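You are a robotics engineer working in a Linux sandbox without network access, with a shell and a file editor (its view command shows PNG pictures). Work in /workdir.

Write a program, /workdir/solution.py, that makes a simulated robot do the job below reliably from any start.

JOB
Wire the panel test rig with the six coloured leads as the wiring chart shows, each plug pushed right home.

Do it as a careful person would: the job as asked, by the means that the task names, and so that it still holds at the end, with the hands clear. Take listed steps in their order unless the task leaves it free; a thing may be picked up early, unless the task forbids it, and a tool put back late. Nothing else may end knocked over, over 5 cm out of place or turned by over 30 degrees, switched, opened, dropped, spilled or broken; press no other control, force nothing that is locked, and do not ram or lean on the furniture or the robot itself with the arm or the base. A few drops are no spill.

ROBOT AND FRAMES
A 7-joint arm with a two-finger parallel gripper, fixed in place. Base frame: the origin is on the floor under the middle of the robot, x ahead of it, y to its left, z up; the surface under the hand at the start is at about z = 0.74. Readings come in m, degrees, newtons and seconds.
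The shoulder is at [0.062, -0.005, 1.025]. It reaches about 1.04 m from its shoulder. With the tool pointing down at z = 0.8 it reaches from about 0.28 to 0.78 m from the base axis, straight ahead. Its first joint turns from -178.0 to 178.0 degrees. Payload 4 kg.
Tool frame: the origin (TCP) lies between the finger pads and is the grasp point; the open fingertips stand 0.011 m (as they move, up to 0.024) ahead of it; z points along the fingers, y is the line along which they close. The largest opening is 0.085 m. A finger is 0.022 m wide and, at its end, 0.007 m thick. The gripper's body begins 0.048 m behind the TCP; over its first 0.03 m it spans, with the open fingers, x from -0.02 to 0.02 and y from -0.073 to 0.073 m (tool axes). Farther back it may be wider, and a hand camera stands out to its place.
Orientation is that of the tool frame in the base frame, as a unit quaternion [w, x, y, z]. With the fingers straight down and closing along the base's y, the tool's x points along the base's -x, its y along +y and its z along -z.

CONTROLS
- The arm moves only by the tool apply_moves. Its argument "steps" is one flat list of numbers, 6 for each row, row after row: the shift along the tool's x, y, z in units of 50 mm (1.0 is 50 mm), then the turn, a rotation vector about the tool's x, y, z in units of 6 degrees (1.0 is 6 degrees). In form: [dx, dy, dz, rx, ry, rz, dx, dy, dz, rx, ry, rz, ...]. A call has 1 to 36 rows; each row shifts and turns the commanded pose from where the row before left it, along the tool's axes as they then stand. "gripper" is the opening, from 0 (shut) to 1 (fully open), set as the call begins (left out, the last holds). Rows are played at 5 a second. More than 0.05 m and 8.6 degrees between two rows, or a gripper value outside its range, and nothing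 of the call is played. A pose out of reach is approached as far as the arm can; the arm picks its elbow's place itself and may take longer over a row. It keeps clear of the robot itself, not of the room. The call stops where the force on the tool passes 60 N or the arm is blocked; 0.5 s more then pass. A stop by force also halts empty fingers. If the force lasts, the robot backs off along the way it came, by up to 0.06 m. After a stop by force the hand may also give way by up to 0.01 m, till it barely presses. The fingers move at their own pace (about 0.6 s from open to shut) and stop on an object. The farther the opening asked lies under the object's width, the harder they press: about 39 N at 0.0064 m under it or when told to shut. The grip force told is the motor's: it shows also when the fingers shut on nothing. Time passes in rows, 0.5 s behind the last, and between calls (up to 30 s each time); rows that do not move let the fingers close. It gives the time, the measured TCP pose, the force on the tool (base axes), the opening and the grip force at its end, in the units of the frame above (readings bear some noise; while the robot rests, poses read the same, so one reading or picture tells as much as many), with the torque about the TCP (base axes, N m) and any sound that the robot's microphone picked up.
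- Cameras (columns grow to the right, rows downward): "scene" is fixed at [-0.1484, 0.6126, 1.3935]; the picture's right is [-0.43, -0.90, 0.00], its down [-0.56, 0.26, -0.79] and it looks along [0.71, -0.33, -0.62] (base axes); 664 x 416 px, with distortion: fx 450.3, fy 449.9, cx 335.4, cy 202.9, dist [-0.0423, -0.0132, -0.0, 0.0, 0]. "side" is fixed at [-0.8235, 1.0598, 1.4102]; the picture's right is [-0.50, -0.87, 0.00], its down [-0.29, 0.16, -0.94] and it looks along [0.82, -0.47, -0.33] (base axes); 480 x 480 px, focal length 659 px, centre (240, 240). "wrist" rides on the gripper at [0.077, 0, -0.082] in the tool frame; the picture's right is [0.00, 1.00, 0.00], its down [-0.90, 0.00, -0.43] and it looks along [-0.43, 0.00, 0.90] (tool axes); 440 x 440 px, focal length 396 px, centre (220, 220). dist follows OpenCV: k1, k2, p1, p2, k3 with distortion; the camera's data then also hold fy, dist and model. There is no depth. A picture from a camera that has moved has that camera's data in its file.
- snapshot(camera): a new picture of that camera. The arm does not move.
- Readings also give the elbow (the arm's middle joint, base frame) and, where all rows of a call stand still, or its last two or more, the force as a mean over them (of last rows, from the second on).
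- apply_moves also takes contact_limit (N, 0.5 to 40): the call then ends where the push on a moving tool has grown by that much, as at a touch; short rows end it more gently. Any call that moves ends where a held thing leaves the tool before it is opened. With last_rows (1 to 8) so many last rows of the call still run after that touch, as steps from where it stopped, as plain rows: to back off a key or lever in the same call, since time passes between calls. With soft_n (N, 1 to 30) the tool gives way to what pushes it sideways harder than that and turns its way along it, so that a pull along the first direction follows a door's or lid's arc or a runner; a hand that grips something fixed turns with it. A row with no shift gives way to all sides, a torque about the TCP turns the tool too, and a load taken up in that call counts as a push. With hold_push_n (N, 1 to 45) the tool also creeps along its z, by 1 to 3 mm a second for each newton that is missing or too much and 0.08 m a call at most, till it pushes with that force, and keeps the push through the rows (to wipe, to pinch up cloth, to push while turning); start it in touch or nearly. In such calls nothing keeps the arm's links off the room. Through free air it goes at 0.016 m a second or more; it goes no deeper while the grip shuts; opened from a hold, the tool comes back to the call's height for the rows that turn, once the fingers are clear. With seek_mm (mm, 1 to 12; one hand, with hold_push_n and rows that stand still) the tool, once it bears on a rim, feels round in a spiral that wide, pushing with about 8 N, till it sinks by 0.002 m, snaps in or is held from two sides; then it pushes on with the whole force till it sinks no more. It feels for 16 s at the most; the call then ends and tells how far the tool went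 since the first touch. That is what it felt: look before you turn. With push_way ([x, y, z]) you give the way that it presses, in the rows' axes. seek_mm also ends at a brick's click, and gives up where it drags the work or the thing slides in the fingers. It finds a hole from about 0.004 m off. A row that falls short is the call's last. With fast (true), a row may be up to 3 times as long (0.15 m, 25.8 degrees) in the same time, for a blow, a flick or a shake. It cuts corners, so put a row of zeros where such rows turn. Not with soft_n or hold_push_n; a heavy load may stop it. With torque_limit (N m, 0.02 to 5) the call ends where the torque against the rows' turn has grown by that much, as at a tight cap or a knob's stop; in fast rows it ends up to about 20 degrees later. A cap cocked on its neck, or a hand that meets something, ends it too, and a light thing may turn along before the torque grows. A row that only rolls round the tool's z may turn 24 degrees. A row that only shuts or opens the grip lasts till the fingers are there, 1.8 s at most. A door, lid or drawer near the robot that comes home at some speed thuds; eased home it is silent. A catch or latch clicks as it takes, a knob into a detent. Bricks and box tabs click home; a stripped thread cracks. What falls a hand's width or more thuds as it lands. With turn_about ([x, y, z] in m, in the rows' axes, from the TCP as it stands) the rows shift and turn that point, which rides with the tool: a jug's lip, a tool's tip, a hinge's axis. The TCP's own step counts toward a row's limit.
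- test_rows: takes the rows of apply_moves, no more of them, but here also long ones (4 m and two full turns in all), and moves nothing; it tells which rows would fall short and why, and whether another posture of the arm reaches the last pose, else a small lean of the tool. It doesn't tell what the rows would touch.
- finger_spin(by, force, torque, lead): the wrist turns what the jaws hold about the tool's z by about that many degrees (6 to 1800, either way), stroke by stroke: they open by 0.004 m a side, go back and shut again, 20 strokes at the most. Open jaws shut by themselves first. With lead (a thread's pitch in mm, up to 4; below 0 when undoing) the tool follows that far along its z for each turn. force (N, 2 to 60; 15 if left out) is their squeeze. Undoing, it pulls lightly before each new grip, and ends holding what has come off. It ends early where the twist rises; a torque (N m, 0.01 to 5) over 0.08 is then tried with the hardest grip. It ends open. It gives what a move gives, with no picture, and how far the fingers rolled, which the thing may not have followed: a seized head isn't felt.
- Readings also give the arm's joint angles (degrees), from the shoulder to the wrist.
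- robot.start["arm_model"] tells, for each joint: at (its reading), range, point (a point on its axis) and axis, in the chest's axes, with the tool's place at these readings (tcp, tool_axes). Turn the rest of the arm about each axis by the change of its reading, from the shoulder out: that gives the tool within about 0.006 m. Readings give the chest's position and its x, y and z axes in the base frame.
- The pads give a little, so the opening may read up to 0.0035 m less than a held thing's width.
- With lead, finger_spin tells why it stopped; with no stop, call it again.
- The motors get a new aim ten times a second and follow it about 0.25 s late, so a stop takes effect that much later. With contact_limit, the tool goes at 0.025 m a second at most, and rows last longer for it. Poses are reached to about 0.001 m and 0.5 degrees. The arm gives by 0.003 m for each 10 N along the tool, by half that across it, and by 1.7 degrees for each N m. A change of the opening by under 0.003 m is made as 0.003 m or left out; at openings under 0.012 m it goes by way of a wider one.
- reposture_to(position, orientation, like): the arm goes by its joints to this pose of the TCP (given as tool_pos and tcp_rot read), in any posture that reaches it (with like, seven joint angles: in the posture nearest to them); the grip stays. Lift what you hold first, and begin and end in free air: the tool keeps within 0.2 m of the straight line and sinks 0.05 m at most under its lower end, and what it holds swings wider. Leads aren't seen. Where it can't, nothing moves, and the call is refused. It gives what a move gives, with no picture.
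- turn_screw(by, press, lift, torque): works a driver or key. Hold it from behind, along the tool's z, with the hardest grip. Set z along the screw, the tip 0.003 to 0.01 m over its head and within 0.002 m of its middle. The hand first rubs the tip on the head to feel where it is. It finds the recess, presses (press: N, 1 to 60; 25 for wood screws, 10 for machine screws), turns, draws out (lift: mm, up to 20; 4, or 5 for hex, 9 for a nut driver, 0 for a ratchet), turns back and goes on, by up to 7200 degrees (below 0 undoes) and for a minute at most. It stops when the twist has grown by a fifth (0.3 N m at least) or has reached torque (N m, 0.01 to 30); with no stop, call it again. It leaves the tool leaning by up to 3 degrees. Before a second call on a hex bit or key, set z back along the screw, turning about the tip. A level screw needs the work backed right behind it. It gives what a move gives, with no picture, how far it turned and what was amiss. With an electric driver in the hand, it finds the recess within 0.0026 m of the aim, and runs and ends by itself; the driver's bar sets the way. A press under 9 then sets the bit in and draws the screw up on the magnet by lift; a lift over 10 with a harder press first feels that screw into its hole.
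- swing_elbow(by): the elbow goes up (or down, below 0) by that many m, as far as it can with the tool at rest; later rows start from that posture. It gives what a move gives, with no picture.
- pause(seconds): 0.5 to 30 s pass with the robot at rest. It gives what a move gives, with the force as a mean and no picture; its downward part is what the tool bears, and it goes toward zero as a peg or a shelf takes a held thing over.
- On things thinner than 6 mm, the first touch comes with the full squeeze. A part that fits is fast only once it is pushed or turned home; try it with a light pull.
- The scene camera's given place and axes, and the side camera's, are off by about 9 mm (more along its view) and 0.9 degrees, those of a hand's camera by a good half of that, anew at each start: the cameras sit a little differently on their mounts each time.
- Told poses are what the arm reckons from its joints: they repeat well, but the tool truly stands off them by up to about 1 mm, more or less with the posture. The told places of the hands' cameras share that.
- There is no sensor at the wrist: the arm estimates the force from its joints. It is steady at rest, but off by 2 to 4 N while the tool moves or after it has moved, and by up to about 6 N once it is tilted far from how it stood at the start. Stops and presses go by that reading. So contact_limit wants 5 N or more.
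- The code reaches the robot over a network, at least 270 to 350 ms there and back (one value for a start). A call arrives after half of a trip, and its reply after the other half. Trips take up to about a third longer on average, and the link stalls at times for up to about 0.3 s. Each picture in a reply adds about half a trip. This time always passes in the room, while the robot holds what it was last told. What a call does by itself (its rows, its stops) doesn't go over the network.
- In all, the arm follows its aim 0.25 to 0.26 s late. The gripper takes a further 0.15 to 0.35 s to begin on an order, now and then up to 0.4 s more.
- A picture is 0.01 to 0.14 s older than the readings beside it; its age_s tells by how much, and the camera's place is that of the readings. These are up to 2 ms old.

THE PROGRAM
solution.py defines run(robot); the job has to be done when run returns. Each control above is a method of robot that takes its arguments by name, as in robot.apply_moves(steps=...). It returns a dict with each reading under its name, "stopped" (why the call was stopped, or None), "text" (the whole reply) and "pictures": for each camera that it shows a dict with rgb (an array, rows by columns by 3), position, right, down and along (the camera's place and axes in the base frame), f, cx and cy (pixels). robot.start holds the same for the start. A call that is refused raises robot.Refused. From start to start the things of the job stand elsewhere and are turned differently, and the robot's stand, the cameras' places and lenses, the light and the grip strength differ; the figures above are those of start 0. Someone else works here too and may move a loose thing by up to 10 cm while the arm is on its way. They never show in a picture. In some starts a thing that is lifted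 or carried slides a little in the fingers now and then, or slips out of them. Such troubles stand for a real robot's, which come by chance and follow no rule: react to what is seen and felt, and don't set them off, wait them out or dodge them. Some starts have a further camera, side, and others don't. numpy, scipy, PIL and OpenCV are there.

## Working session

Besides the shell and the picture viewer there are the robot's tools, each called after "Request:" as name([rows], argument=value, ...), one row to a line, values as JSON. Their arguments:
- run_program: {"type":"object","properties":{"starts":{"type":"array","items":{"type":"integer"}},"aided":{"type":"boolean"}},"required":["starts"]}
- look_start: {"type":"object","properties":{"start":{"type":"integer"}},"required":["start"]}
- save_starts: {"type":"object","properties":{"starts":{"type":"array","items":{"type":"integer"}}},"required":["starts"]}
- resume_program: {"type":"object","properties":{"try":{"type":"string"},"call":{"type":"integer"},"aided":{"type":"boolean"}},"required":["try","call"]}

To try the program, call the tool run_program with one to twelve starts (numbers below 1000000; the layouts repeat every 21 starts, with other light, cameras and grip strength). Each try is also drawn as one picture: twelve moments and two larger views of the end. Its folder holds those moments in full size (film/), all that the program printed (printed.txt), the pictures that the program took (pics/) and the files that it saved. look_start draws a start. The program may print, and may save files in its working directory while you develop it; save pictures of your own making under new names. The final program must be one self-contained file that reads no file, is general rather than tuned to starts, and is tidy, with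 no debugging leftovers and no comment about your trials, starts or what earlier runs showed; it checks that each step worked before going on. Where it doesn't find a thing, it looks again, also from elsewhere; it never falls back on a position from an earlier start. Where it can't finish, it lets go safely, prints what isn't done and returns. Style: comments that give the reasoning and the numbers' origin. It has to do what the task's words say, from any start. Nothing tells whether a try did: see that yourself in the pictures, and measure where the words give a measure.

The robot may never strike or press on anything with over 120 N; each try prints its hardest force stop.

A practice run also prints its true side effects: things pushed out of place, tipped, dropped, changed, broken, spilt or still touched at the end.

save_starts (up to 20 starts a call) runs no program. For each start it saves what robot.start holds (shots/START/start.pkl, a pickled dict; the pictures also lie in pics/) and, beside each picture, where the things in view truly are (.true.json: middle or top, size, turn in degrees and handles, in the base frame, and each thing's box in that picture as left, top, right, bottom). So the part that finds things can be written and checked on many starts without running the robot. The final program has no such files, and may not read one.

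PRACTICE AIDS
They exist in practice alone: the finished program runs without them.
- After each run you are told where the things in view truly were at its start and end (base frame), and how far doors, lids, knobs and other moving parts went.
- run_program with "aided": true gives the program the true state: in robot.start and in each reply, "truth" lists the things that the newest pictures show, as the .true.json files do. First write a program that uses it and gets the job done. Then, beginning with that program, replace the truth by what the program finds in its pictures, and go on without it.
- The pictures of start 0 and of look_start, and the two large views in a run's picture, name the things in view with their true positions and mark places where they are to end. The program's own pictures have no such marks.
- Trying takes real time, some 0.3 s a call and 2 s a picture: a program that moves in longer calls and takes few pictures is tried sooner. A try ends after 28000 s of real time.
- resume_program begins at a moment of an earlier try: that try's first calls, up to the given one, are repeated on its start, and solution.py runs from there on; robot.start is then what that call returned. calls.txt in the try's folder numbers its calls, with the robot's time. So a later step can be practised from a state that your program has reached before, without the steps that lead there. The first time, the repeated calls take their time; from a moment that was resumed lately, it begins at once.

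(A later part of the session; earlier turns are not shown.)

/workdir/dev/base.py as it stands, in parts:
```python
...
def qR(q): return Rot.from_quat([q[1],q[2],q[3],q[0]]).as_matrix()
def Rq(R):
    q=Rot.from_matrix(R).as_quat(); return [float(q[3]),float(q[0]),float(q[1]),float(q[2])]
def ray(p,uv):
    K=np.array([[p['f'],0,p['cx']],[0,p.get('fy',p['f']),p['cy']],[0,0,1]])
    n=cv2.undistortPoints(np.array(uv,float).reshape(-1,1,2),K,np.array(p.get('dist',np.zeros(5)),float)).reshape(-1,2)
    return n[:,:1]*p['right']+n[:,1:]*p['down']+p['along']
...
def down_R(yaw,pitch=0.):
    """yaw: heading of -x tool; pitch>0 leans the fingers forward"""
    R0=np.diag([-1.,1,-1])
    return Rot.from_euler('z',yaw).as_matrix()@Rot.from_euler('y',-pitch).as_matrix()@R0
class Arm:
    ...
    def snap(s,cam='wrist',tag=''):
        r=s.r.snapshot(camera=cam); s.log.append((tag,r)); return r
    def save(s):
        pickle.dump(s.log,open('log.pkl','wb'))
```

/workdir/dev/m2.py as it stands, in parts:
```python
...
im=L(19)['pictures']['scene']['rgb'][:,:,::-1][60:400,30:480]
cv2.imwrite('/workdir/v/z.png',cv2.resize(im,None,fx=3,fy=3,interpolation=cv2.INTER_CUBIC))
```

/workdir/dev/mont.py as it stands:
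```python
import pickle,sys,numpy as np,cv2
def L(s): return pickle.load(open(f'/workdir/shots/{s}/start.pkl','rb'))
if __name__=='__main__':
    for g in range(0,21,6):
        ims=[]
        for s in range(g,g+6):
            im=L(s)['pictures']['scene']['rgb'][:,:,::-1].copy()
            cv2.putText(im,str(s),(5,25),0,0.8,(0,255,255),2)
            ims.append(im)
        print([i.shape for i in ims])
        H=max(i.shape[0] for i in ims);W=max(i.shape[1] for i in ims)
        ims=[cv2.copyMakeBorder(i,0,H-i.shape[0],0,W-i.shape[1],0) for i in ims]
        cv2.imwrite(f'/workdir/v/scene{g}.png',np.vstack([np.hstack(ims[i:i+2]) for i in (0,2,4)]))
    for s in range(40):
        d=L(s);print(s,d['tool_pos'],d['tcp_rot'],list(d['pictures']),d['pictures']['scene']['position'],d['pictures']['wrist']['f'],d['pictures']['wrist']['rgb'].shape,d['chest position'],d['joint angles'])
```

```bash
cd /workdir; ls runs/003_start0 runs/003_start0/pics | head -70; head -30 runs/003_start0/printed.txt; cat runs/003_start0/calls.txt | head -24
```

```text
runs/003_start0:
calls.txt
film
film.png
log.pkl
pics
printed.txt
solution.py

runs/003_start0/pics:
000_scene.json
000_scene.png
000_side.json
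000_side.png
000_wrist.json
000_wrist.png
002_wrist.json
002_wrist.png
004_wrist.json
004_wrist.png
007_wrist.json
007_wrist.png
009_wrist.json
009_wrist.png
012_wrist.json
012_wrist.png
014_wrist.json
014_wrist.png
016_wrist.json
016_wrist.png
019_wrist.json
019_wrist.png
021_wrist.json
021_wrist.png
024_wrist.json
024_wrist.png
026_wrist.json
026_wrist.png
028_wrist.json
028_wrist.png
031_wrist.json
031_wrist.png
033_wrist.json
033_wrist.png
036_wrist.json
036_wrist.png
038_wrist.json
038_wrist.png
041_wrist.json
041_wrist.png
043_wrist.json
043_wrist.png
044_scene.json
044_scene.png
go [0.4954 0.3009 1.05  ] err mm [-0.1  0.5 -0.4] rot [-0.09  0.21  0.28] None [] t 2.0 real 1.0 F [0.9, 0.7, -0.6] w 0.0852 0.0
time_s: 2.0
tool_pos: [0.4953, 0.3014, 1.0496]
tcp_rot: [-0.002, -0.385, 0.923, 0.0]
ft_force: [0.9, 0.7, -0.6]
ft_torque: [-0.04, 0.02, 0.09]
width: 0.0852
finger_force: 0.0
joint angles: [15.3, 36.1, -39.3, 62.6, 21.8, 88.3, 175.7]
elbow: [0.2979, 0.0579, 1.3672]
joints allow a turn about the tool's z of: [360.0, 0.0]
chest position: [-0.0001, 0.0001, 1.0249]
chest axes: [[1.0, 0.0, 0.0], [0.0, 1.0, 0.0], [0.0, 0.0, 1.0]]
dict_keys(['stopped', 'text', 'time_s', 'tool_pos', 'tcp_rot', 'ft_force', 'ft_torque', 'width', 'finger_force', 'joint angles', 'elbow', "joints allow a turn about the tool's z of", 'chest position', 'chest axes', 'pictures'])
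go [0.3398 0.4848 0.86  ] err mm [-0.4 -0.3  0.3] rot [-0.09  0.14 -0.09] None [] t 4.7 real 1.4 F [-0.1, 0.0, -0.3] w 0.0852 0.0
go [0.4105 0.4141 0.86  ] err mm [-0.6 -0.2  0.2] rot [0.1  0.22 0.05] None [] t 6.6 real 1.3 F [-0.2, -0.7, -0.1] w 0.0852 0.1
go [0.4671 0.3575 0.86  ] err mm [-0.2  0.1  0. ] rot [ 0.11  0.23 -0.06] None [] t 8.3 real 0.6 F [-0.2, -0.5, -0.9] w 0.0852 0.0
go [0.5236 0.3009 0.86  ] err mm [-0.4  0.9 -0.6] rot [0.1  0.22 0.05] None [] t 10.1 real 0.7 F [-0.5, -0.7, -1.0] w 0.0852 0.1
go [0.6014 0.2232 0.86  ] err mm [-0.1 -0.3 -0.5] rot [-0.03  0.29 -0.07] None [] t 12.1 real 0.8 F [-0.7, 1.7, -0.2] w 0.0852 0.0
go [0.6792 0.1454 0.86  ] err mm [-0.9  1.1 -0.2] rot [-0.05  0.28  0.04] None [] t 14.8 real 1.0 F [-1.1, 0.9, -0.9] w 0.0852 0.1
go [0.7146 0.1807 0.83  ] err mm [-17.2 -16.   13. ] rot [ 6.53 -6.48 -0.05] None [] t 17.7 real 1.8 F [-0.5, 0.5, -2.5] w 0.0852 0.1
go [0.6368 0.2585 0.83  ] err mm [-17.  -15.9  13.2] rot [ 6.47 -6.63 -0.05] None [] t 19.6 real 1.0 F [-0.8, -0.5, -0.6] w 0.0852 0.0
go [0.559  0.3363 0.83  ] err mm [-17.5 -16.   13.5] rot [ 6.47 -6.63 -0.05] None [] t 21.5 real 0.7 F [-0.4, -0.5, -1.0] w 0.0852 0.2
go [0.5024 0.3929 0.83  ] err mm [-16.9 -15.6  13.9] rot [ 6.43 -6.53 -0.05] None [] t 23.2 real 0.6 F [-0.5, -0.1, -0.5] w 0.0852 0.0
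go [0.4459 0.4494 0.83  ] err mm [-15.9 -15.7  14.1] rot [ 6.43 -6.53 -0.05] None [] t 24.9 real 0.7 F [0.9, -0.5, -0.5] w 0.0852 0.1
go [0.3751 0.5201 0.83  ] err mm [-16.3 -15.4  13.4] rot [ 6.53 -6.48 -0.05] None [] t 26.9 real 0.8 F [-2.1, 0.2, -0.4] w 0.0852 0.1
go [0.4812 0.3717 0.86  ] err mm [-19.4 -18.7   8.8] rot [ 6.37 -6.29 -0.18] None [] t 29.3 real 1.4 F [-0.8, -0.9, -0.7] w 0.0852 0.0
go [0.4812 0.3717 0.86  ] err mm [-19.3 -19.2   9. ] rot [ 6.63 -6.46  0.27] None [] t 32.0 real 1.1 F [-0.2, -1.1, -0.3] w 0.0852 0.0
go [0.4954 0.3009 0.98  ] err mm [-33.4 -32.2   0.5] rot [ 6.79 -6.31 -0.2 ] None [] t 34.7 real 1.1 F [0.8, -1.1, -3.9] w 0.0852 0.0
taken
1 2.0 s apply_moves
2 2.3 s snapshot
3 4.7 s apply_moves
4 5.0 s snapshot
5 6.6 s apply_moves
6 6.9 s snapshot
7 8.3 s apply_moves
8 8.7 s snapshot
9 10.1 s apply_moves
10 10.4 s snapshot
11 12.1 s apply_moves
12 12.4 s snapshot
13 14.8 s apply_moves
14 15.2 s snapshot
15 17.7 s apply_moves
16 18.0 s snapshot
17 19.6 s apply_moves
18 19.9 s snapshot
19 21.5 s apply_moves
20 21.8 s snapshot
21 23.2 s apply_moves
22 23.5 s snapshot
23 24.9 s apply_moves
24 25.2 s snapshot
```

```bash
cd /workdir; cat > dev/show.py <<'E'
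import sys,glob,cv2,numpy as np
def mont(ims,cols,out,scale=1):
    H=max(i.shape[0] for i in ims);W=max(i.shape[1] for i in ims)
    ims=[cv2.copyMakeBorder(i,0,H-i.shape[0],0,W-i.shape[1],0) for i in ims]
    while len(ims)%cols: ims.append(np.zeros_like(ims[0]))
    m=np.vstack([np.hstack(ims[i:i+cols]) for i in range(0,len(ims),cols)])
    if scale!=1: m=cv2.resize(m,None,fx=scale,fy=scale,interpolation=cv2.INTER_CUBIC if scale>1 else cv2.INTER_AREA)
    cv2.imwrite(out,m)
if __name__=='__main__':
    run=sys.argv[1]; cols=int(sys.argv[2]); sc=float(sys.argv[3]); ims=[]
    for n in sys.argv[4:]:
        for f in sorted(glob.glob(f'/workdir/runs/{run}*/pics/{int(n):03d}_*.png')):
            im=cv2.imread(f); cv2.putText(im,n,(3,14),0,0.5,(0,255,255),1); ims.append(im)
    mont(ims,cols,'/workdir/v/z.png',sc)
E
python3 dev/show.py 003 3 1 2 4 7 9 12 14 16 19 21 24 26 28 31 33 36 38 41 43; ls runs/003_start0/pics | grep png | tr '\n' ' '
```

```text
000_scene.png 000_side.png 000_wrist.png 002_wrist.png 004_wrist.png 007_wrist.png 009_wrist.png 012_wrist.png 014_wrist.png 016_wrist.png 019_wrist.png 021_wrist.png 024_wrist.png 026_wrist.png 028_wrist.png 031_wrist.png 033_wrist.png 036_wrist.png 038_wrist.png 041_wrist.png 043_wrist.png 044_scene.png 
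```

View /workdir/v/z.png

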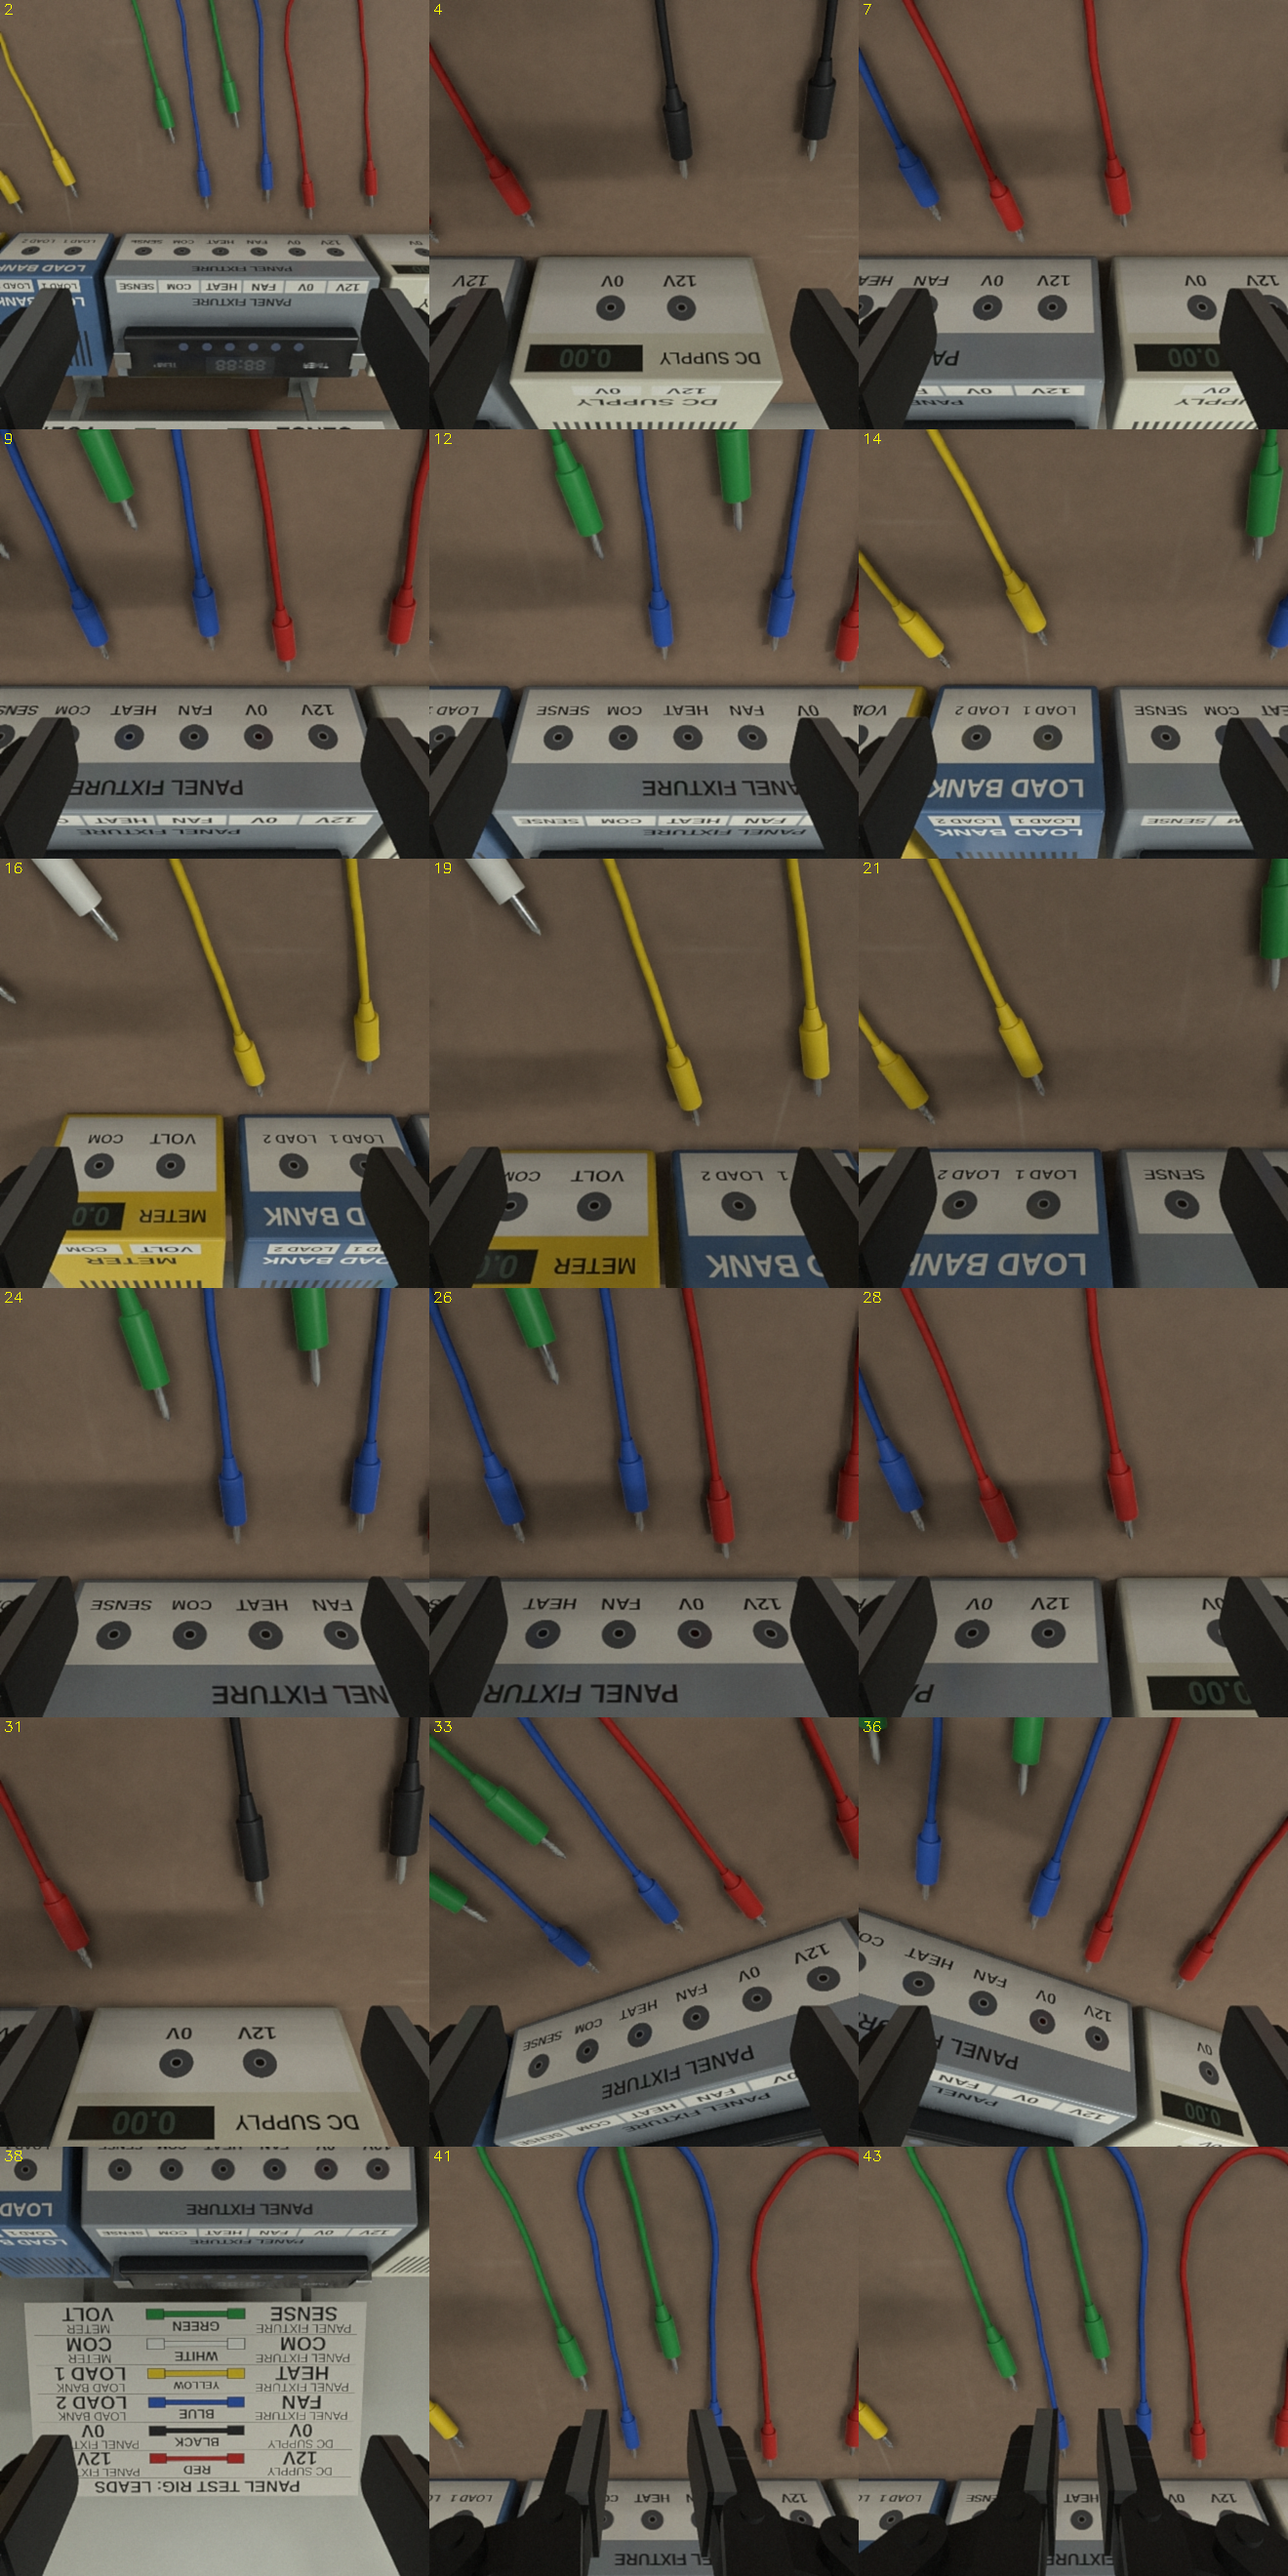

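```bash
cd /workdir; cat > dev/ba1.py <<'E'
import sys; sys.path.insert(0,'/workdir/dev')
from base import *
from scipy.optimize import least_squares
log=pickle.load(open('runs/003_start0/log.pkl','rb'))
def discs(rgb):
    g=cv2.cvtColor(rgb,cv2.COLOR_RGB2GRAY).astype(np.float32)
    bg=cv2.morphologyEx(cv2.GaussianBlur(g,(0,0),1),cv2.MORPH_CLOSE,cv2.getStructuringElement(cv2.MORPH_ELLIPSE,(45,45)))
    m=(g<0.68*bg).astype(np.uint8); out=[]
    for c in cv2.findContours(m,cv2.RETR_LIST,cv2.CHAIN_APPROX_NONE)[0]:
        a=cv2.contourArea(c)
        if a<90 or a>2500: continue
        (x,y),(w,h),an=cv2.fitEllipse(c)
        if abs(np.pi*w*h/4/a-1)<0.04 and min(w,h)/max(w,h)>0.45 and cv2.arcLength(c,True)<1.13*np.pi*(w+h)/2:
            M=cv2.moments(c); out.append((M['m10']/M['m00'],M['m01']/M['m00'],max(w,h)))
    return np.array(out).reshape(-1,3)
yaw=np.radians(45); n=np.array([np.cos(yaw),np.sin(yaw),0]); u=np.array([np.sin(yaw),-np.cos(yaw),0]); O=np.array([0.361,0.605,0])
obs=[]
for i,(tag,r) in enumerate(log[:16]):
    p=r['pictures']['wrist']; d=discs(p['rgb'])
    R=qR(r['tcp_rot']); C=np.array([p['right'],p['down'],p['along']]).T
    if i<3: print(R.T@(p['position']-r['tool_pos']),np.round(R.T@C,4).tolist())
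    for x,y,w in d:
        v=ray(p,[(x,y)])[0]; t=((O-p['position'])@n)/(v@n); X=p['position']+t*v
        if abs(X[2]-0.78)<0.015: obs.append((i,x,y,(X-O)@u,X[2],w*t/396))
obs=np.array(obs); o=np.argsort(obs[:,3]); obs=obs[o]
ids=np.concatenate([[0],np.cumsum(np.diff(obs[:,3])>0.012)]); print(ids.max()+1,np.median(obs[:,5]))
N=ids.max()+1
X0=np.array([O+u*obs[ids==k,3].mean()+[0,0,0.78] for k in range(N)])
def res(x):
    dR=Rot.from_rotvec(x[:3]).as_matrix(); X=x[7:].reshape(-1,3); out=[]
    for ob,k in zip(obs,ids):
        p=log[int(ob[0])][1]['pictures']['wrist']; C=np.array([p['right'],p['down'],p['along']]).T
        v=dR.T@(C.T@(X[k]-p['position'])-x[3:6]); out+=list(v[:2]/v[2]*396*(1+x[6])+219.5-ob[1:3])
    return np.r_[out,x[6]*FW]
for FW in (1e6,1):
    s=least_squares(res,np.r_[np.zeros(7),X0.ravel()],loss='soft_l1')
    print(np.degrees(s.x[:3]),s.x[3:6]*1e3,s.x[6],np.std(s.fun)); X=s.x[7:].reshape(-1,3)
    cov=np.linalg.inv(s.jac.T@s.jac); print(np.sqrt(np.diag(cov))[:10]*1e3*np.std(s.fun))
    print(np.round(np.c_[(X-X[0])@u,(X-O)@n,X[:,2],np.bincount(ids)*1e-3]*1e3,1))
E
python3 dev/ba1.py
```

```text
Traceback (most recent call last):
  File "/workdir/dev/ba1.py", line 20, in <module>
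    R=qR(r['tcp_rot']); C=np.array([p['right'],p['down'],p['along']]).T
         ~^^^^^^^^^^^
KeyError: 'tcp_rot'
```

```bash
cd /workdir; python3 - <<'E'
import pickle
log=pickle.load(open('runs/003_start0/log.pkl','rb'))
print({k:v for k,v in log[1][1].items() if k!='pictures'}, {k:v for k,v in log[1][1]['pictures']['wrist'].items() if k!='rgb'})
E
sed -i "s/R=qR(r\['tcp_rot'\]); C=/C=/; /if i<3: print/d" dev/ba1.py; python3 dev/ba1.py
```

```text
{'stopped': None, 'text': 'taken', 'taken': ''} {'position': array([0.2684, 0.414 , 0.9095]), 'right': array([-0.7074,  0.7068,  0.0013]), 'down': array([0.4972, 0.4964, 0.7116]), 'along': array([ 0.5024,  0.504 , -0.7026]), 'f': 396.0, 'cx': 220.0, 'cy': 220.0, 'age_s': 0.045}
12 0.016791048887510204
[-0.55394889  0.16827948 -0.07811177] [-2.26873903 -0.58045821  3.97196705] 6.573516347320325e-11 5.55867183295302
[4.10941649e+01 1.78521753e+01 8.42509856e+00 5.93340665e+00
 5.62457118e+00 6.26577828e+00 5.55867183e-03 2.27621252e+01
 2.93859111e+01 2.63939164e+01]
[[  0.   11.5 782.9   2. ]
 [ 43.6  14.2 781.    4. ]
 [136.5  13.8 780.9   7. ]
 [176.4  13.7 780.8   9. ]
 [216.5  14.  780.7   7. ]
 [256.4  13.8 780.9   7. ]
 [296.5  13.8 780.8   4. ]
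 [336.5  13.7 780.9   6. ]
 [409.5  14.5 780.4   3. ]
 [453.4  13.4 781.1   4. ]
 [529.6  18.9 758.2   5. ]
 [599.   90.5 735.6   1. ]]
[-0.67386363  0.17763624 -0.07346524] [-2.30652618 -0.5650203   1.74983967] 0.007391893363368081 5.551042625439708
[44.85317725 17.89126333  8.47343571  5.99722269  5.73986165 19.04899368
 59.68598205 23.14268169 29.86698395 26.50523691]
[[  0.   12.3 783.2   2. ]
 [ 43.8  14.2 781.8   4. ]
 [136.7  13.9 781.8   7. ]
 [176.5  13.6 781.6   9. ]
 [216.6  13.9 781.6   7. ]
 [256.5  13.7 781.8   7. ]
 [296.6  13.8 781.6   4. ]
 [336.6  13.7 781.7   6. ]
 [409.7  15.1 780.9   3. ]
 [453.5  13.3 782.    4. ]
 [529.8  19.1 758.8   5. ]
 [565.3 -11.6 796.8   1. ]]/workdir/dev/ba1.py:37: RuntimeWarning: invalid value encountered in sqrt
  cov=np.linalg.inv(s.jac.T@s.jac); print(np.sqrt(np.diag(cov))[:10]*1e3*np.std(s.fun))
```

```bash
cd /workdir; sed -i 's/if abs(X\[2\]-0.78)<0.015:/if abs(X[2]-0.785)<0.009 and 0.014<w*t\/396<0.02:/' dev/ba1.py; python3 dev/ba1.py 2>/dev/null | head -32; cat > dev/kin.py <<'E'
class Kin:
    def __init__(s,start):
        m=start['arm_model']; s.at=np.radians(m['at']); s.pt=np.array(m['point']); s.ax=np.array(m['axis']); s.ax/=np.linalg.norm(s.ax,axis=1)[:,None]
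        s.tcp=np.array(m['tcp']); s.R0=np.array(m['tool_axes']).T; s.c=np.array(start['chest position']); s.rng=np.array(m['range'])
    def fk(s,q):
        R=np.eye(3); t=np.zeros(3); pts=[]
        for a,p,d in zip(s.ax,s.pt,np.radians(q)-s.at):
            pts.append(R@p+t+s.c)
            Ri=Rot.from_rotvec(a*d).as_matrix(); t=t+R@(p-Ri@p); R=R@Ri
        return R@s.tcp+t+s.c,R@s.R0,np.array(pts)
E
python3 - <<'E'
import sys; sys.path.insert(0,'/workdir/dev')
from mont import *; from base import *
exec(open('dev/kin.py').read())
np.set_printoptions(precision=3,suppress=True)
K=Kin(L(0))
for q in ([15.3, 36.1, -39.3, 62.6, 21.8, 88.3, 175.7],[0,0,0,0,0,0,0],[0,10,0,90,0,80,180],[0,10,0,90,180,-80,0],[-45,0,0,130,0,0,90]):
    p,R,pts=K.fk(q); print(p,Rq(R),pts[3],pts[5])
for s in (4,8): print(K.fk(L(s)['joint angles'])[:2],L(s)['tool_pos'])
E
```

```text
12 0.016817560064461494
[-0.58547739  0.10365972 -0.05241564] [-1.96232386 -0.67585721  3.9724957 ] 3.981820564603754e-11 0.21537017801090833
[1.58048272e+00 6.79716529e-01 3.24602482e-01 2.28795607e-01
 2.15718460e-01 2.40642093e-01 2.15370177e-04 8.83044493e-01
 1.13657066e+00 1.02003141e+00]
[[  0.   11.3 783.1   2. ]
 [ 43.6  14.3 781.    4. ]
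 [136.5  13.9 781.    7. ]
 [176.6  13.6 781.1   7. ]
 [216.5  14.  780.8   7. ]
 [256.4  13.7 781.    7. ]
 [296.4  13.7 781.    4. ]
 [336.5  13.7 781.    6. ]
 [409.5  14.5 780.4   3. ]
 [453.4  13.4 781.1   4. ]
 [529.1  12.2 782.    2. ]
 [550.4 -55.7 822.2   1. ]]
[-0.65641361  0.10792706 -0.04914043] [-1.97922929 -0.66878275  2.67265685] 0.004321111015786086 0.21159536717784422
[1.68703341 0.66885775 0.32075814 0.22669591 0.21444495 0.70898799
 2.21891036 0.8824583  1.13583067 1.00653715]
[[  0.   11.8 783.2   2. ]
 [ 43.7  14.3 781.4   4. ]
 [136.6  13.9 781.5   7. ]
 [176.7  13.6 781.6   7. ]
 [216.5  14.  781.3   7. ]
 [256.5  13.7 781.5   7. ]
 [296.5  13.7 781.4   4. ]
 [336.5  13.7 781.5   6. ]
 [409.6  14.8 780.7   3. ]
 [453.5  13.3 781.6   4. ]
 [529.3  12.7 782.1   2. ]
 [629.7 182.5 681.7   1. ]]
[0.496 0.301 1.05 ] [-0.0019246034922810688, -0.38460249871283636, 0.9230802572306523, 0.00022933868599840185] [0.298 0.058 1.367] [0.497 0.301 1.359]
[0.06  0.001 2.069] [-7.441387859877518e-05, -2.1928637959798254e-05, 1.8574611700755985e-05, 0.9999999968183467] [ 0.06  -0.005  1.446] [0.06  0.001 1.76 ]
[0.442 0.001 1.075] [2.2369839337015183e-05, -4.279657530024301e-05, 0.9999999988321837, -1.9172979826069134e-06] [ 0.133 -0.005  1.439] [0.442 0.001 1.385]
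[0.442 0.001 1.075] [-4.2905143120726706e-05, -1.0643970684312868e-05, 0.9999999989591398, -1.1294909370788588e-05] [ 0.133 -0.005  1.439] [0.443 0.001 1.385]
[ 0.399 -0.337  1.045] [0.3904355717949039, 0.8372953553594478, 0.3468627179322596, 0.16181102273741502] [ 0.056 -0.004  1.446] [ 0.231 -0.169  1.244]
(array([ 0.46 , -0.011,  1.055]), array([[-1.   ,  0.002,  0.001],
       [ 0.002,  1.   ,  0.001],
       [-0.001,  0.001, -1.   ]])) [0.4601, -0.0108, 1.0548]
(array([ 0.376, -0.011,  1.129]), array([[-1.   ,  0.   , -0.001],
       [ 0.   ,  1.   , -0.001],
       [ 0.001, -0.001, -1.   ]])) [0.3762, -0.0111, 1.1297]
```

```bash
cd /workdir; cat > dev/ex2.py <<'E'
def run(robot):
    A=Arm(robot); K=Kin(robot.start)
    yaw=np.radians(45); n=np.array([np.cos(yaw),np.sin(yaw),0]); u=np.array([np.sin(yaw),-np.cos(yaw),0]); Z=np.array([0,0,1.])
    O=np.array([0.361,0.605,0])+0.014*n
    def hop(q):
        p,R,_=K.fk(q)
        try:
            r=robot.reposture_to(position=[float(x) for x in p],orientation=Rq(R),like=[float(x) for x in q])
            print('hop',q,'->',r['joint angles'],r['time_s'],r['stopped'],np.round(p,3),r['tool_pos']); A.p=np.array(r['tool_pos']); A.R=qR(r['tcp_rot']); return r
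        except robot.Refused as e:
            print('refused',q,e)
    r=hop([10,20,-40,80,-160,-85,-10])
    if r is None:
        for q in ([-30,5,0,110,0,30,140],[-30,0,0,125,-50,0,120],[-30,0,0,125,-150,-10,0],[-20,10,-20,100,-160,-70,0]): r=hop(q)
    print(r['text'])
    def go(p,R,**k):
        r=A.go([(p,R)],**k); print('   ',r['joint angles'],r['elbow'],[l for l in r['text'].split('\n') if 'short' in l or 'row' in l])
        if np.linalg.norm(np.array(r['tool_pos'])-p)>0.003:
            print(r['text']); A.p=np.array(r['tool_pos']); A.R=qR(r['tcp_rot'])
    go(O+u*0.31-n*0.15+Z*0.95,down_R(yaw))
    for pit in (0,20):
      for uu,nn,dy in ((0.05,0.06,0),(0.0,0.12,40),(0.0,0.2,-40),(0.3,0.06,0),(0.3,0.25,60),(0.3,0.25,-60),(0.62,0.05,0),(0.65,0.15,45),(0.65,0.15,-45),(0.3,0.1,0)):
        go(O+u*uu-n*nn+Z*0.85,down_R(yaw+np.radians(dy),np.radians(pit)))
    A.snap('scene')
E
cat dev/base.py dev/kin.py dev/ex2.py > solution.py
```

```text
(no output)
```

Request:
run_program(starts=[0])

```text
start 0: the program ran to its end; ended at 73 s after 23 calls; force stops 0; side effects: none; picture: runs/004_start0/film.png
truly, at the start (base frame, m): red test lead middle [0.391, 0.349, 0.743]; red plug middle [0.429, 0.47, 0.746], turned -32.0 degrees; red plug middle [0.485, 0.435, 0.746], turned -32.0 degrees; black test lead middle [0.24, 0.423, 0.743]; black plug middle [0.281, 0.543, 0.746], turned -34.0 degrees; black plug middle [0.336, 0.506, 0.746], turned -34.0 degrees; blue test lead middle [0.454, 0.27, 0.743]; blue plug middle [0.503, 0.387, 0.746], turned -38.0 degrees; blue plug middle [0.555, 0.347, 0.746], turned -38.0 degrees; yellow test lead middle [0.624, 0.112, 0.743]; yellow plug middle [0.649, 0.236, 0.746], turned -27.0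 degrees; yellow plug middle [0.708, 0.206, 0.746], turned -27.0 degrees; white test lead middle [0.692, -0.049, 0.743]; white plug middle [0.691, 0.078, 0.746], turned -15.0 degrees; white plug middle [0.755, 0.062, 0.746], turned -15.0 degrees; green test lead middle [0.439, 0.182, 0.744]
truly, at the end (base frame, m): red test lead middle [0.391, 0.349, 0.743]; red plug middle [0.429, 0.47, 0.746], turned -32.0 degrees; red plug middle [0.485, 0.435, 0.746], turned -32.0 degrees; black test lead middle [0.24, 0.423, 0.743]; black plug middle [0.281, 0.543, 0.746], turned -34.0 degrees; black plug middle [0.336, 0.506, 0.746], turned -34.0 degrees; blue test lead middle [0.454, 0.27, 0.743]; blue plug middle [0.503, 0.387, 0.746], turned -38.0 degrees; blue plug middle [0.555, 0.347, 0.746], turned -38.0 degrees; yellow test lead middle [0.624, 0.112, 0.743]; yellow plug middle [0.649, 0.236, 0.746], turned -27.0 degrees; yellow plug middle [0.708, 0.206, 0.746], turned -27.0 degrees; white test lead middle [0.692, -0.049, 0.743]; white plug middle [0.691, 0.078, 0.746], turned -15.0 degrees; white plug middle [0.755, 0.062, 0.746], turned -15.0 degrees; green test lead middle [0.439, 0.182, 0.744]
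 err mm [ 0.  -0.1  1.3] rot [-0.34 -0.11 -0.34] None [] t 40.8 real 1.8 F [-0.2, 0.1, -1.0] w 0.0852 0.1
    [-4.8, 62.2, -29.1, 44.6, -153.5, -77.9, -16.1] [0.4288, -0.0371, 1.2241] []
go [0.5123 0.3321 0.85  ] err mm [-0.1  0.  -0.1] rot [-0.34 -0.39  0.18] None [] t 43.2 real 1.0 F [1.3, -1.1, 0.1] w 0.0852 0.0
    [16.6, 50.7, -39.2, 76.8, -146.4, -64.0, -15.0] [0.371, 0.0862, 1.2951] []
go [0.3638 0.5371 0.85  ] err mm [ 0.9  0.8 -0.1] rot [-0.21 -0.13 -0.29] None [] t 45.2 real 1.5 F [1.2, -0.8, -2.3] w 0.0852 0.1
    [46.8, 44.9, -28.9, 88.0, -135.1, -39.9, -52.7] [0.2659, 0.211, 1.3248] []
go [0.286 0.53  0.85 ] err mm [ 0.4  1.3 -0.5] rot [-0.2  -0.18  0.03] None [] t 47.2 real 0.8 F [-0.3, -0.9, -1.5] w 0.0852 0.0
    [34.7, 47.2, -47.7, 96.0, -131.7, -36.7, -17.5] [0.3152, 0.1681, 1.3141] []
go [0.2295 0.4735 0.85  ] err mm [-0.1  1.1 -0.4] rot [ 0.06 -0.3   0.02] None [] t 50.3 real 1.2 F [0.5, -1.1, 0.3] w 0.0852 0.0
    [73.9, 37.2, -12.8, 98.9, -141.0, -47.5, -106.5] [0.1359, 0.2418, 1.3611] []
go [0.5406 0.3603 0.85  ] err mm [-0.9  1.1  0.6] rot [ 0.1  -0.03 -0.09] None [] t 53.5 real 1.9 F [-0.2, -0.6, -0.1] w 0.0852 0.0
    [5.2, 51.3, -53.4, 92.4, -120.8, -43.3, -35.7] [0.3848, 0.0221, 1.2919] []
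go [0.4063 0.226  0.85  ] err mm [0.  0.7 0.8] rot [ 0.1   0.13 -0.21] None [] t 56.7 real 1.5 F [-0.5, 0.3, -0.3] w 0.0852 0.0
    [-26.3, 60.6, -80.4, 112.4, -125.6, -53.5, 30.4] [0.3809, -0.1712, 1.237] []
go [0.4063 0.226  0.85  ] err mm [0.1 0.7 0.8] rot [ 0.08 -0.23 -0.15] None [] t 60.7 real 2.2 F [1.1, 0.3, -0.8] w 0.0852 0.1
    [21.9, 29.8, -32.8, 120.7, -121.2, -40.6, -113.6] [0.2529, 0.071, 1.3918] []
go [0.774  0.1411 0.85  ] err mm [-0.1  0.2  1.5] rot [-0.25 -0.19  0.1 ] None [] t 64.0 real 1.4 F [-0.8, 0.0, -1.9] w 0.0852 0.0
    [-15.0, 71.4, -69.1, 54.1, -121.0, -65.2, 11.7] [0.4411, -0.1121, 1.1639] []
go [0.7245 0.0492 0.85  ] err mm [-0.3  0.5  1.7] rot [ 0.03 -0.17  0.05] None [] t 66.1 real 1.5 F [-0.2, 2.5, -0.2] w 0.0852 0.0
    [-23.2, 77.0, -79.6, 45.4, -125.1, -84.6, 69.4] [0.431, -0.1711, 1.126] []
go [0.7245 0.0492 0.85  ] err mm [-0.1  0.2  1.8] rot [ 0.06 -0.04 -0.34] None [] t 69.3 real 1.4 F [-0.5, -0.5, 0.0] w 0.0852 0.0
    [-20.6, 57.6, -53.8, 77.3, -117.7, -53.2, -45.1] [0.3871, -0.1309, 1.2542] []
go [0.5123 0.3321 0.85  ] err mm [ 1.7 -0.3  0.6] rot [-0.05 -0.21 -0.24] None [] t 72.5 real 2.0 F [-0.4, 1.1, -0.2] w 0.0852 0.1
    [-1.6, 52.7, -62.5, 100.3, -111.0, -46.5, -44.3] [0.391, -0.0179, 1.284] []
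```

```bash
cd /workdir; head -42 runs/004_start0/printed.txt | cut -c1-200
```

```text
hop [10, 20, -40, 80, -160, -85, -10] -> [9.8, 19.7, -40.2, 80.4, -159.9, -84.5, -10.2] 13.3 None [0.426 0.233 1.086] [0.4259, 0.233, 1.0861]
time_s: 13.3
tool_pos: [0.4259, 0.233, 1.0861]
tcp_rot: [0.032, -0.342, 0.937, -0.056]
ft_force: [0.1, 0.7, 0.6]
ft_torque: [0.05, -0.04, 0.09]
width: 0.0852
finger_force: 0.0
joint angles: [9.8, 19.7, -40.2, 80.4, -159.9, -84.5, -10.2]
elbow: [0.1969, 0.0169, 1.4222]
chest position: [-0.0001, 0.0001, 1.0249]
chest axes: [[1.0, 0.0, 0.0], [0.0, 1.0, 0.0], [0.0, 0.0, 1.0]]
go [0.484  0.2896 0.95  ] err mm [-0.9  0.2 -0.9] rot [-0.01  0.62  0.03] None [] t 14.9 real 1.6 F [0.0, 0.6, -1.0] w 0.0852 0.1
    [12.3, 38.1, -39.1, 79.3, -156.2, -71.4, -7.9] [0.312, 0.0482, 1.358] []
go [0.3638 0.5371 0.85  ] err mm [-1.9 -0.6 -0.4] rot [-0.22  0.53  0.03] None [] t 17.3 real 1.3 F [0.9, -1.5, -0.7] w 0.0852 0.0
    [46.5, 56.0, -33.1, 61.2, -151.7, -70.5, -31.9] [0.3028, 0.248, 1.2629] []
go [0.286 0.53  0.85 ] err mm [-2.1 -1.3  0.5] rot [-0.23  0.42  0.22] None [] t 19.2 real 0.8 F [1.0, -1.2, -0.2] w 0.0852 0.0
    [46.4, 53.6, -42.9, 72.6, -144.0, -67.5, -5.7] [0.297, 0.2389, 1.2779] []
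go [0.2295 0.4735 0.85  ] err mm [-1.7 -1.1  0.4] rot [-0.02  0.57  0.04] None [] t 22.0 real 1.9 F [-0.2, -1.0, 0.1] w 0.0852 0.1
    [53.7, 41.1, -27.1, 90.4, -158.9, -53.9, -82.5] [0.2271, 0.218, 1.344] []
go [0.5406 0.3603 0.85  ] err mm [-1.9 -0.1 -0.2] rot [-0.39  0.34  0.13] None [] t 25.2 real 1.3 F [-0.3, -0.7, 0.3] w 0.0852 0.1
    [20.5, 54.9, -37.0, 65.9, -148.2, -69.3, -11.4] [0.3829, 0.114, 1.2699] []
go [0.4063 0.226  0.85  ] err mm [-1.2 -1.1 -0.5] rot [-0.13  0.39 -0.05] None [] t 28.4 real 2.0 F [-0.7, -0.3, -0.7] w 0.0852 0.2
    [-3.0, 42.3, -56.0, 107.9, -136.9, -54.4, 31.5] [0.3381, -0.023, 1.34] []
go [0.4063 0.226  0.85  ] err mm [-0.9 -0.4  0.6] rot [ 0.07  0.57 -0.17] None [] t 32.2 real 1.8 F [0.4, -1.2, -0.8] w 0.0852 0.1
    [14.1, 32.0, -26.8, 108.2, -160.7, -44.7, -66.5] [0.2749, 0.048, 1.3832] []
go [0.774  0.1411 0.85  ] err mm [-6.3 -0.1 -3.2] rot [-0.13  0.32 -0.48] None [] t 35.4 real 2.2 F [1.8, -1.8, -0.4] w 0.0852 0.1
    [10.9, 79.5, -36.7, 2.2, -143.4, -99.0, 32.3] [0.4668, 0.0707, 1.1051] ['out of reach, approached as far as the arm can: row 9 (row 9: joint 4 at its end (1 is at the shoulder); short by 0.005 m a
time_s: 35.4
tool_pos: [0.7677, 0.141, 0.8468]
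tcp_rot: [-0.003, -0.379, 0.926, 0.0]
ft_force: [1.8, -1.8, -0.4]
ft_torque: [0.18, 0.29, 0.09]
width: 0.0852
finger_force: 0.1
joint angles: [10.9, 79.5, -36.7, 2.2, -143.4, -99.0, 32.3]
elbow: [0.4668, 0.0707, 1.1051]
out of reach, approached as far as the arm can: row 9 (row 9: joint 4 at its end (1 is at the shoulder); short by 0.005 m and 1.0 degrees)
joints allow a turn about the tool's z of: [200.0, -140.0]
chest position: [-0.0, 0.0001, 1.0249]
chest axes: [[1.0, 0.0, -0.0001], [0.0, 1.0, 0.0], [0.0001, 0.0, 1.0]]
go [0.7245 0.0492 0.85  ] err mm [-0.6  0.5  0.7] rot [-0.08 -0.24  0.  ] None [] t 37.5 real 0.9 F [0.1, -0.7, -1.7] w 0.0852 0.1
```

View /workdir/runs/004_start0/film.png

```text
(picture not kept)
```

```bash
cd /workdir; cat > dev/rect1.py <<'E'
import sys; sys.path.insert(0,'/workdir/dev')
from base import *
log=pickle.load(open('runs/003_start0/log.pkl','rb'))
dR=Rot.from_rotvec(np.radians([-0.585,0.104,-0.052])).as_matrix(); dt=np.array([-1.96,-0.68,3.97])*1e-3
def proj(p,X):
    C=np.array([p['right'],p['down'],p['along']]).T
    v=((X-p['position'])@C-dt)@dR
    return v[...,:2]/v[...,2:]*396+219.5
def rect(p,o,a,b,w,h,s):
    J,I=np.meshgrid(np.arange(w),np.arange(h))
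    uv=proj(p,o+J[...,None]*a*s+I[...,None]*b*s).astype(np.float32)
    return cv2.remap(p['rgb'][:,:,::-1],uv[...,0],uv[...,1],cv2.INTER_CUBIC)
yaw=np.radians(45); n=np.array([np.cos(yaw),np.sin(yaw),0]); u=np.array([np.sin(yaw),-np.cos(yaw),0]); O=np.array([0.361,0.605,0])+0.0137*n; Z=np.array([0,0,1.])
def grid(im,st):
    im=(255*(im/255.)**0.7).astype(np.uint8)
    for x in range(0,im.shape[1],st): im[:8,x]=(0,255,255); im[::6,x]=(0,255,255)
    for y in range(0,im.shape[0],st): im[y,:8]=(0,255,255); im[y,::6]=(0,255,255)
    return im
if __name__=='__main__':
    ims=[]
    for i,c,y in ((12,(0.336,0.506),-34),(4,(0.503,0.387),-38),(7,(0.649,0.236),-27)):
        a=np.array([-np.sin(np.radians(y)),np.cos(np.radians(y)),0]); b=np.cross(a,Z)
        ims.append(grid(rect(log[i][1]['pictures']['wrist'],np.array([*c,0.746])-a*0.04-b*0.015,a,b,800,300,1e-4),50))
    f=[grid(rect(log[i][1]['pictures']['wrist'],O+u*u0+Z*0.84,u,-Z,700,450,2.5e-4)[:,:],40) for i,u0 in ((1,0.0),(6,0.48))]
    cv2.imwrite('v/z.png',np.hstack([np.vstack(ims),np.vstack(f)]))
E
python3 dev/rect1.py
```

```text
(no output)
```

View /workdir/v/z.png

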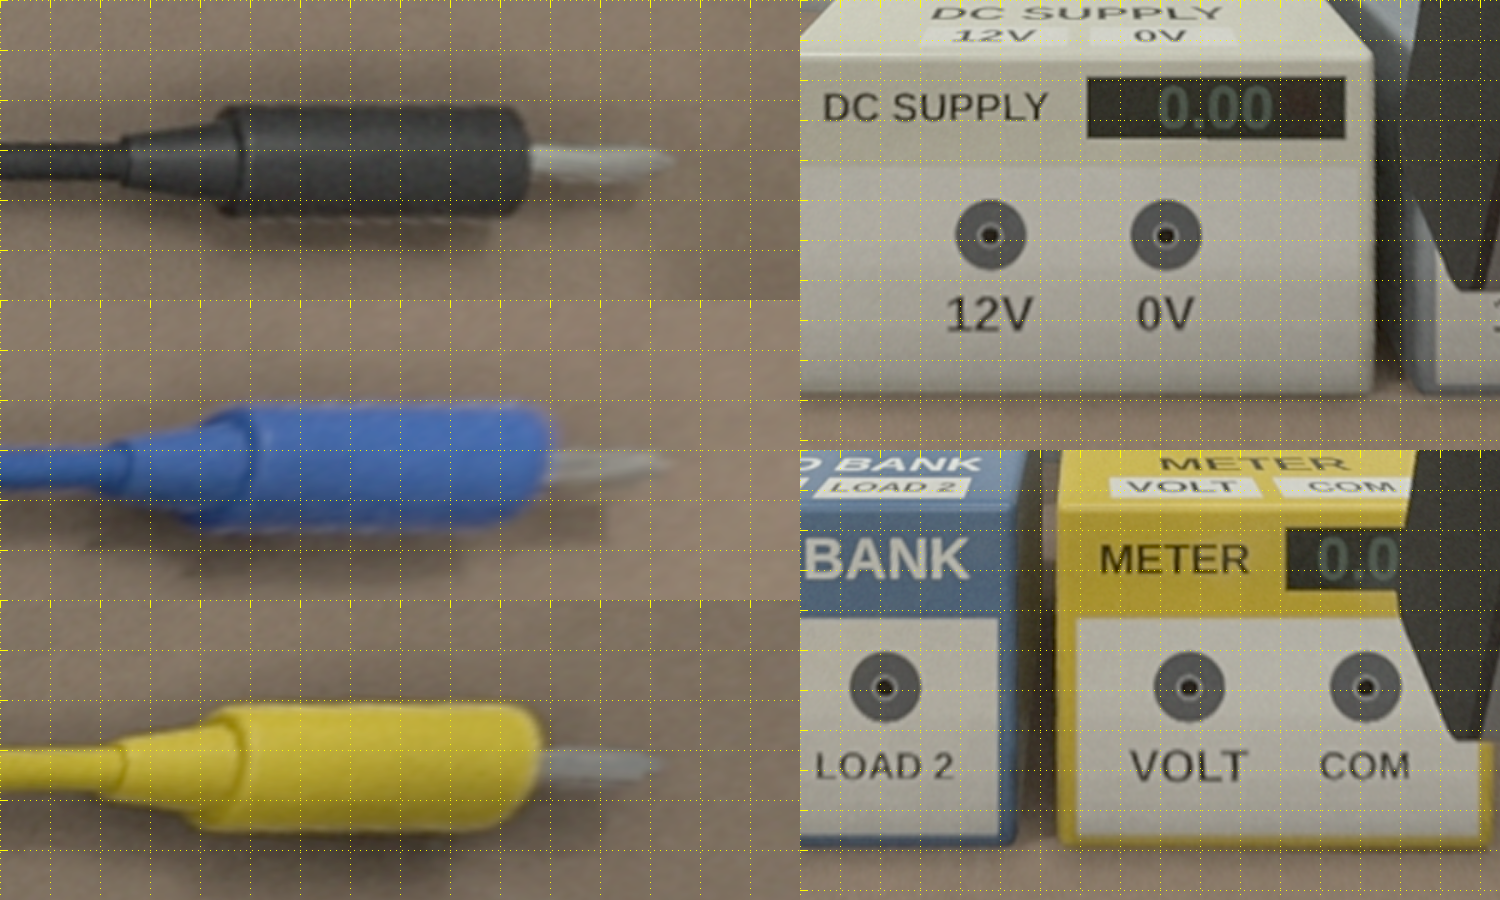

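```bash
cd /workdir; echo "print(np.round(X,4).tolist())" >> dev/ba1.py; sed -i 's/for FW in (1e6,1)/for FW in (1e6,)/' dev/ba1.py; python3 dev/ba1.py 2>/dev/null | tail -1; cat > dev/ex3.py <<'E'
def run(robot):
    A=Arm(robot); K=Kin(robot.start)
    yaw=np.radians(45); n=np.array([np.cos(yaw),np.sin(yaw),0]); u=np.array([np.sin(yaw),-np.cos(yaw),0]); Z=np.array([0,0,1.])
    O=np.array([0.361,0.605,0])+0.0137*n
    q=[10,20,-40,80,-160,-85,-10]; p,R,_=K.fk(q)
    r=robot.reposture_to(position=[float(x) for x in p],orientation=Rq(R),like=q); A.p=np.array(r['tool_pos']); A.R=qR(r['tcp_rot'])
    PIT=np.radians(15)
    def pose(pt,hd):
        R=down_R(hd,PIT); return np.array(pt)-R[:,2]*0.020,R
    def go(pt,hd,**k):
        r=A.go([pose(pt,hd)],**k); ex=[l for l in r['text'].split('\n') if l.split(':')[0] not in ('time_s','tool_pos','tcp_rot','ft_force','width','finger_force','joint angles','elbow','chest position','chest axes')]
        print('     ',ex); return r
    pt=O+u*0.39-n*0.09
    go(pt+Z*0.77,yaw,gripper=0.13,still=2)
    for z in (0.752,0.749,0.748,0.747,0.746,0.745,0.744,0.743): 
        r=go(pt+Z*z,yaw,still=3)
        if r['ft_force'][2]>12: break
    A.snap()
    go(pt+Z*0.80,yaw,gripper=0.3)
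    hd=np.radians(58); d=np.array([np.cos(hd),np.sin(hd),0]); c=np.array([0.429,0.47,0])-0.005*d
    go(c+Z*0.80,hd); A.snap()
    go(c+Z*0.765,hd); A.snap()
    go(c+Z*0.748,hd,still=1); A.snap()
    go(c+Z*0.748,hd,gripper=0,still=4); A.snap()
    go(c+Z*0.79,hd); A.snap()
    S=np.array(SOCK)
    go(S-n*0.05+Z*0.0025,yaw); A.snap(); A.snap('scene')
    go(S-n*0.036+Z*0.0025,yaw); A.snap()
    for k in range(34,8,-2):
        r=go(S-n*k*1e-3+Z*0.0025,yaw,still=3); print('   Fn',np.array(r['ft_force'])@n)
        if k in (30,24): A.snap()
        if np.array(r['ft_force'])@n<-35: break
    A.snap()
    go(S-n*(k+3)*1e-3+Z*0.0025,yaw,gripper=0.25,still=4); A.snap()
    go(S-n*0.02+Z*0.06,yaw); A.snap(); A.snap('scene')
    A.save()
E
```

```text
[[0.4028, 0.5792, 0.7831], [0.4358, 0.5505, 0.781], [0.5012, 0.4845, 0.781], [0.5293, 0.456, 0.7811], [0.5578, 0.4281, 0.7808], [0.5858, 0.3996, 0.781], [0.6141, 0.3713, 0.781], [0.6424, 0.343, 0.781], [0.6945, 0.2919, 0.7804], [0.7248, 0.2601, 0.7811], [0.7776, 0.2057, 0.782], [0.7446, 0.1427, 0.8222]]
```

```bash
cd /workdir; (cat dev/base.py dev/kin.py dev/ex3.py; echo "SOCK=[0.5012, 0.4845, 0.781]") > solution.py
```

```text
(no output)
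```

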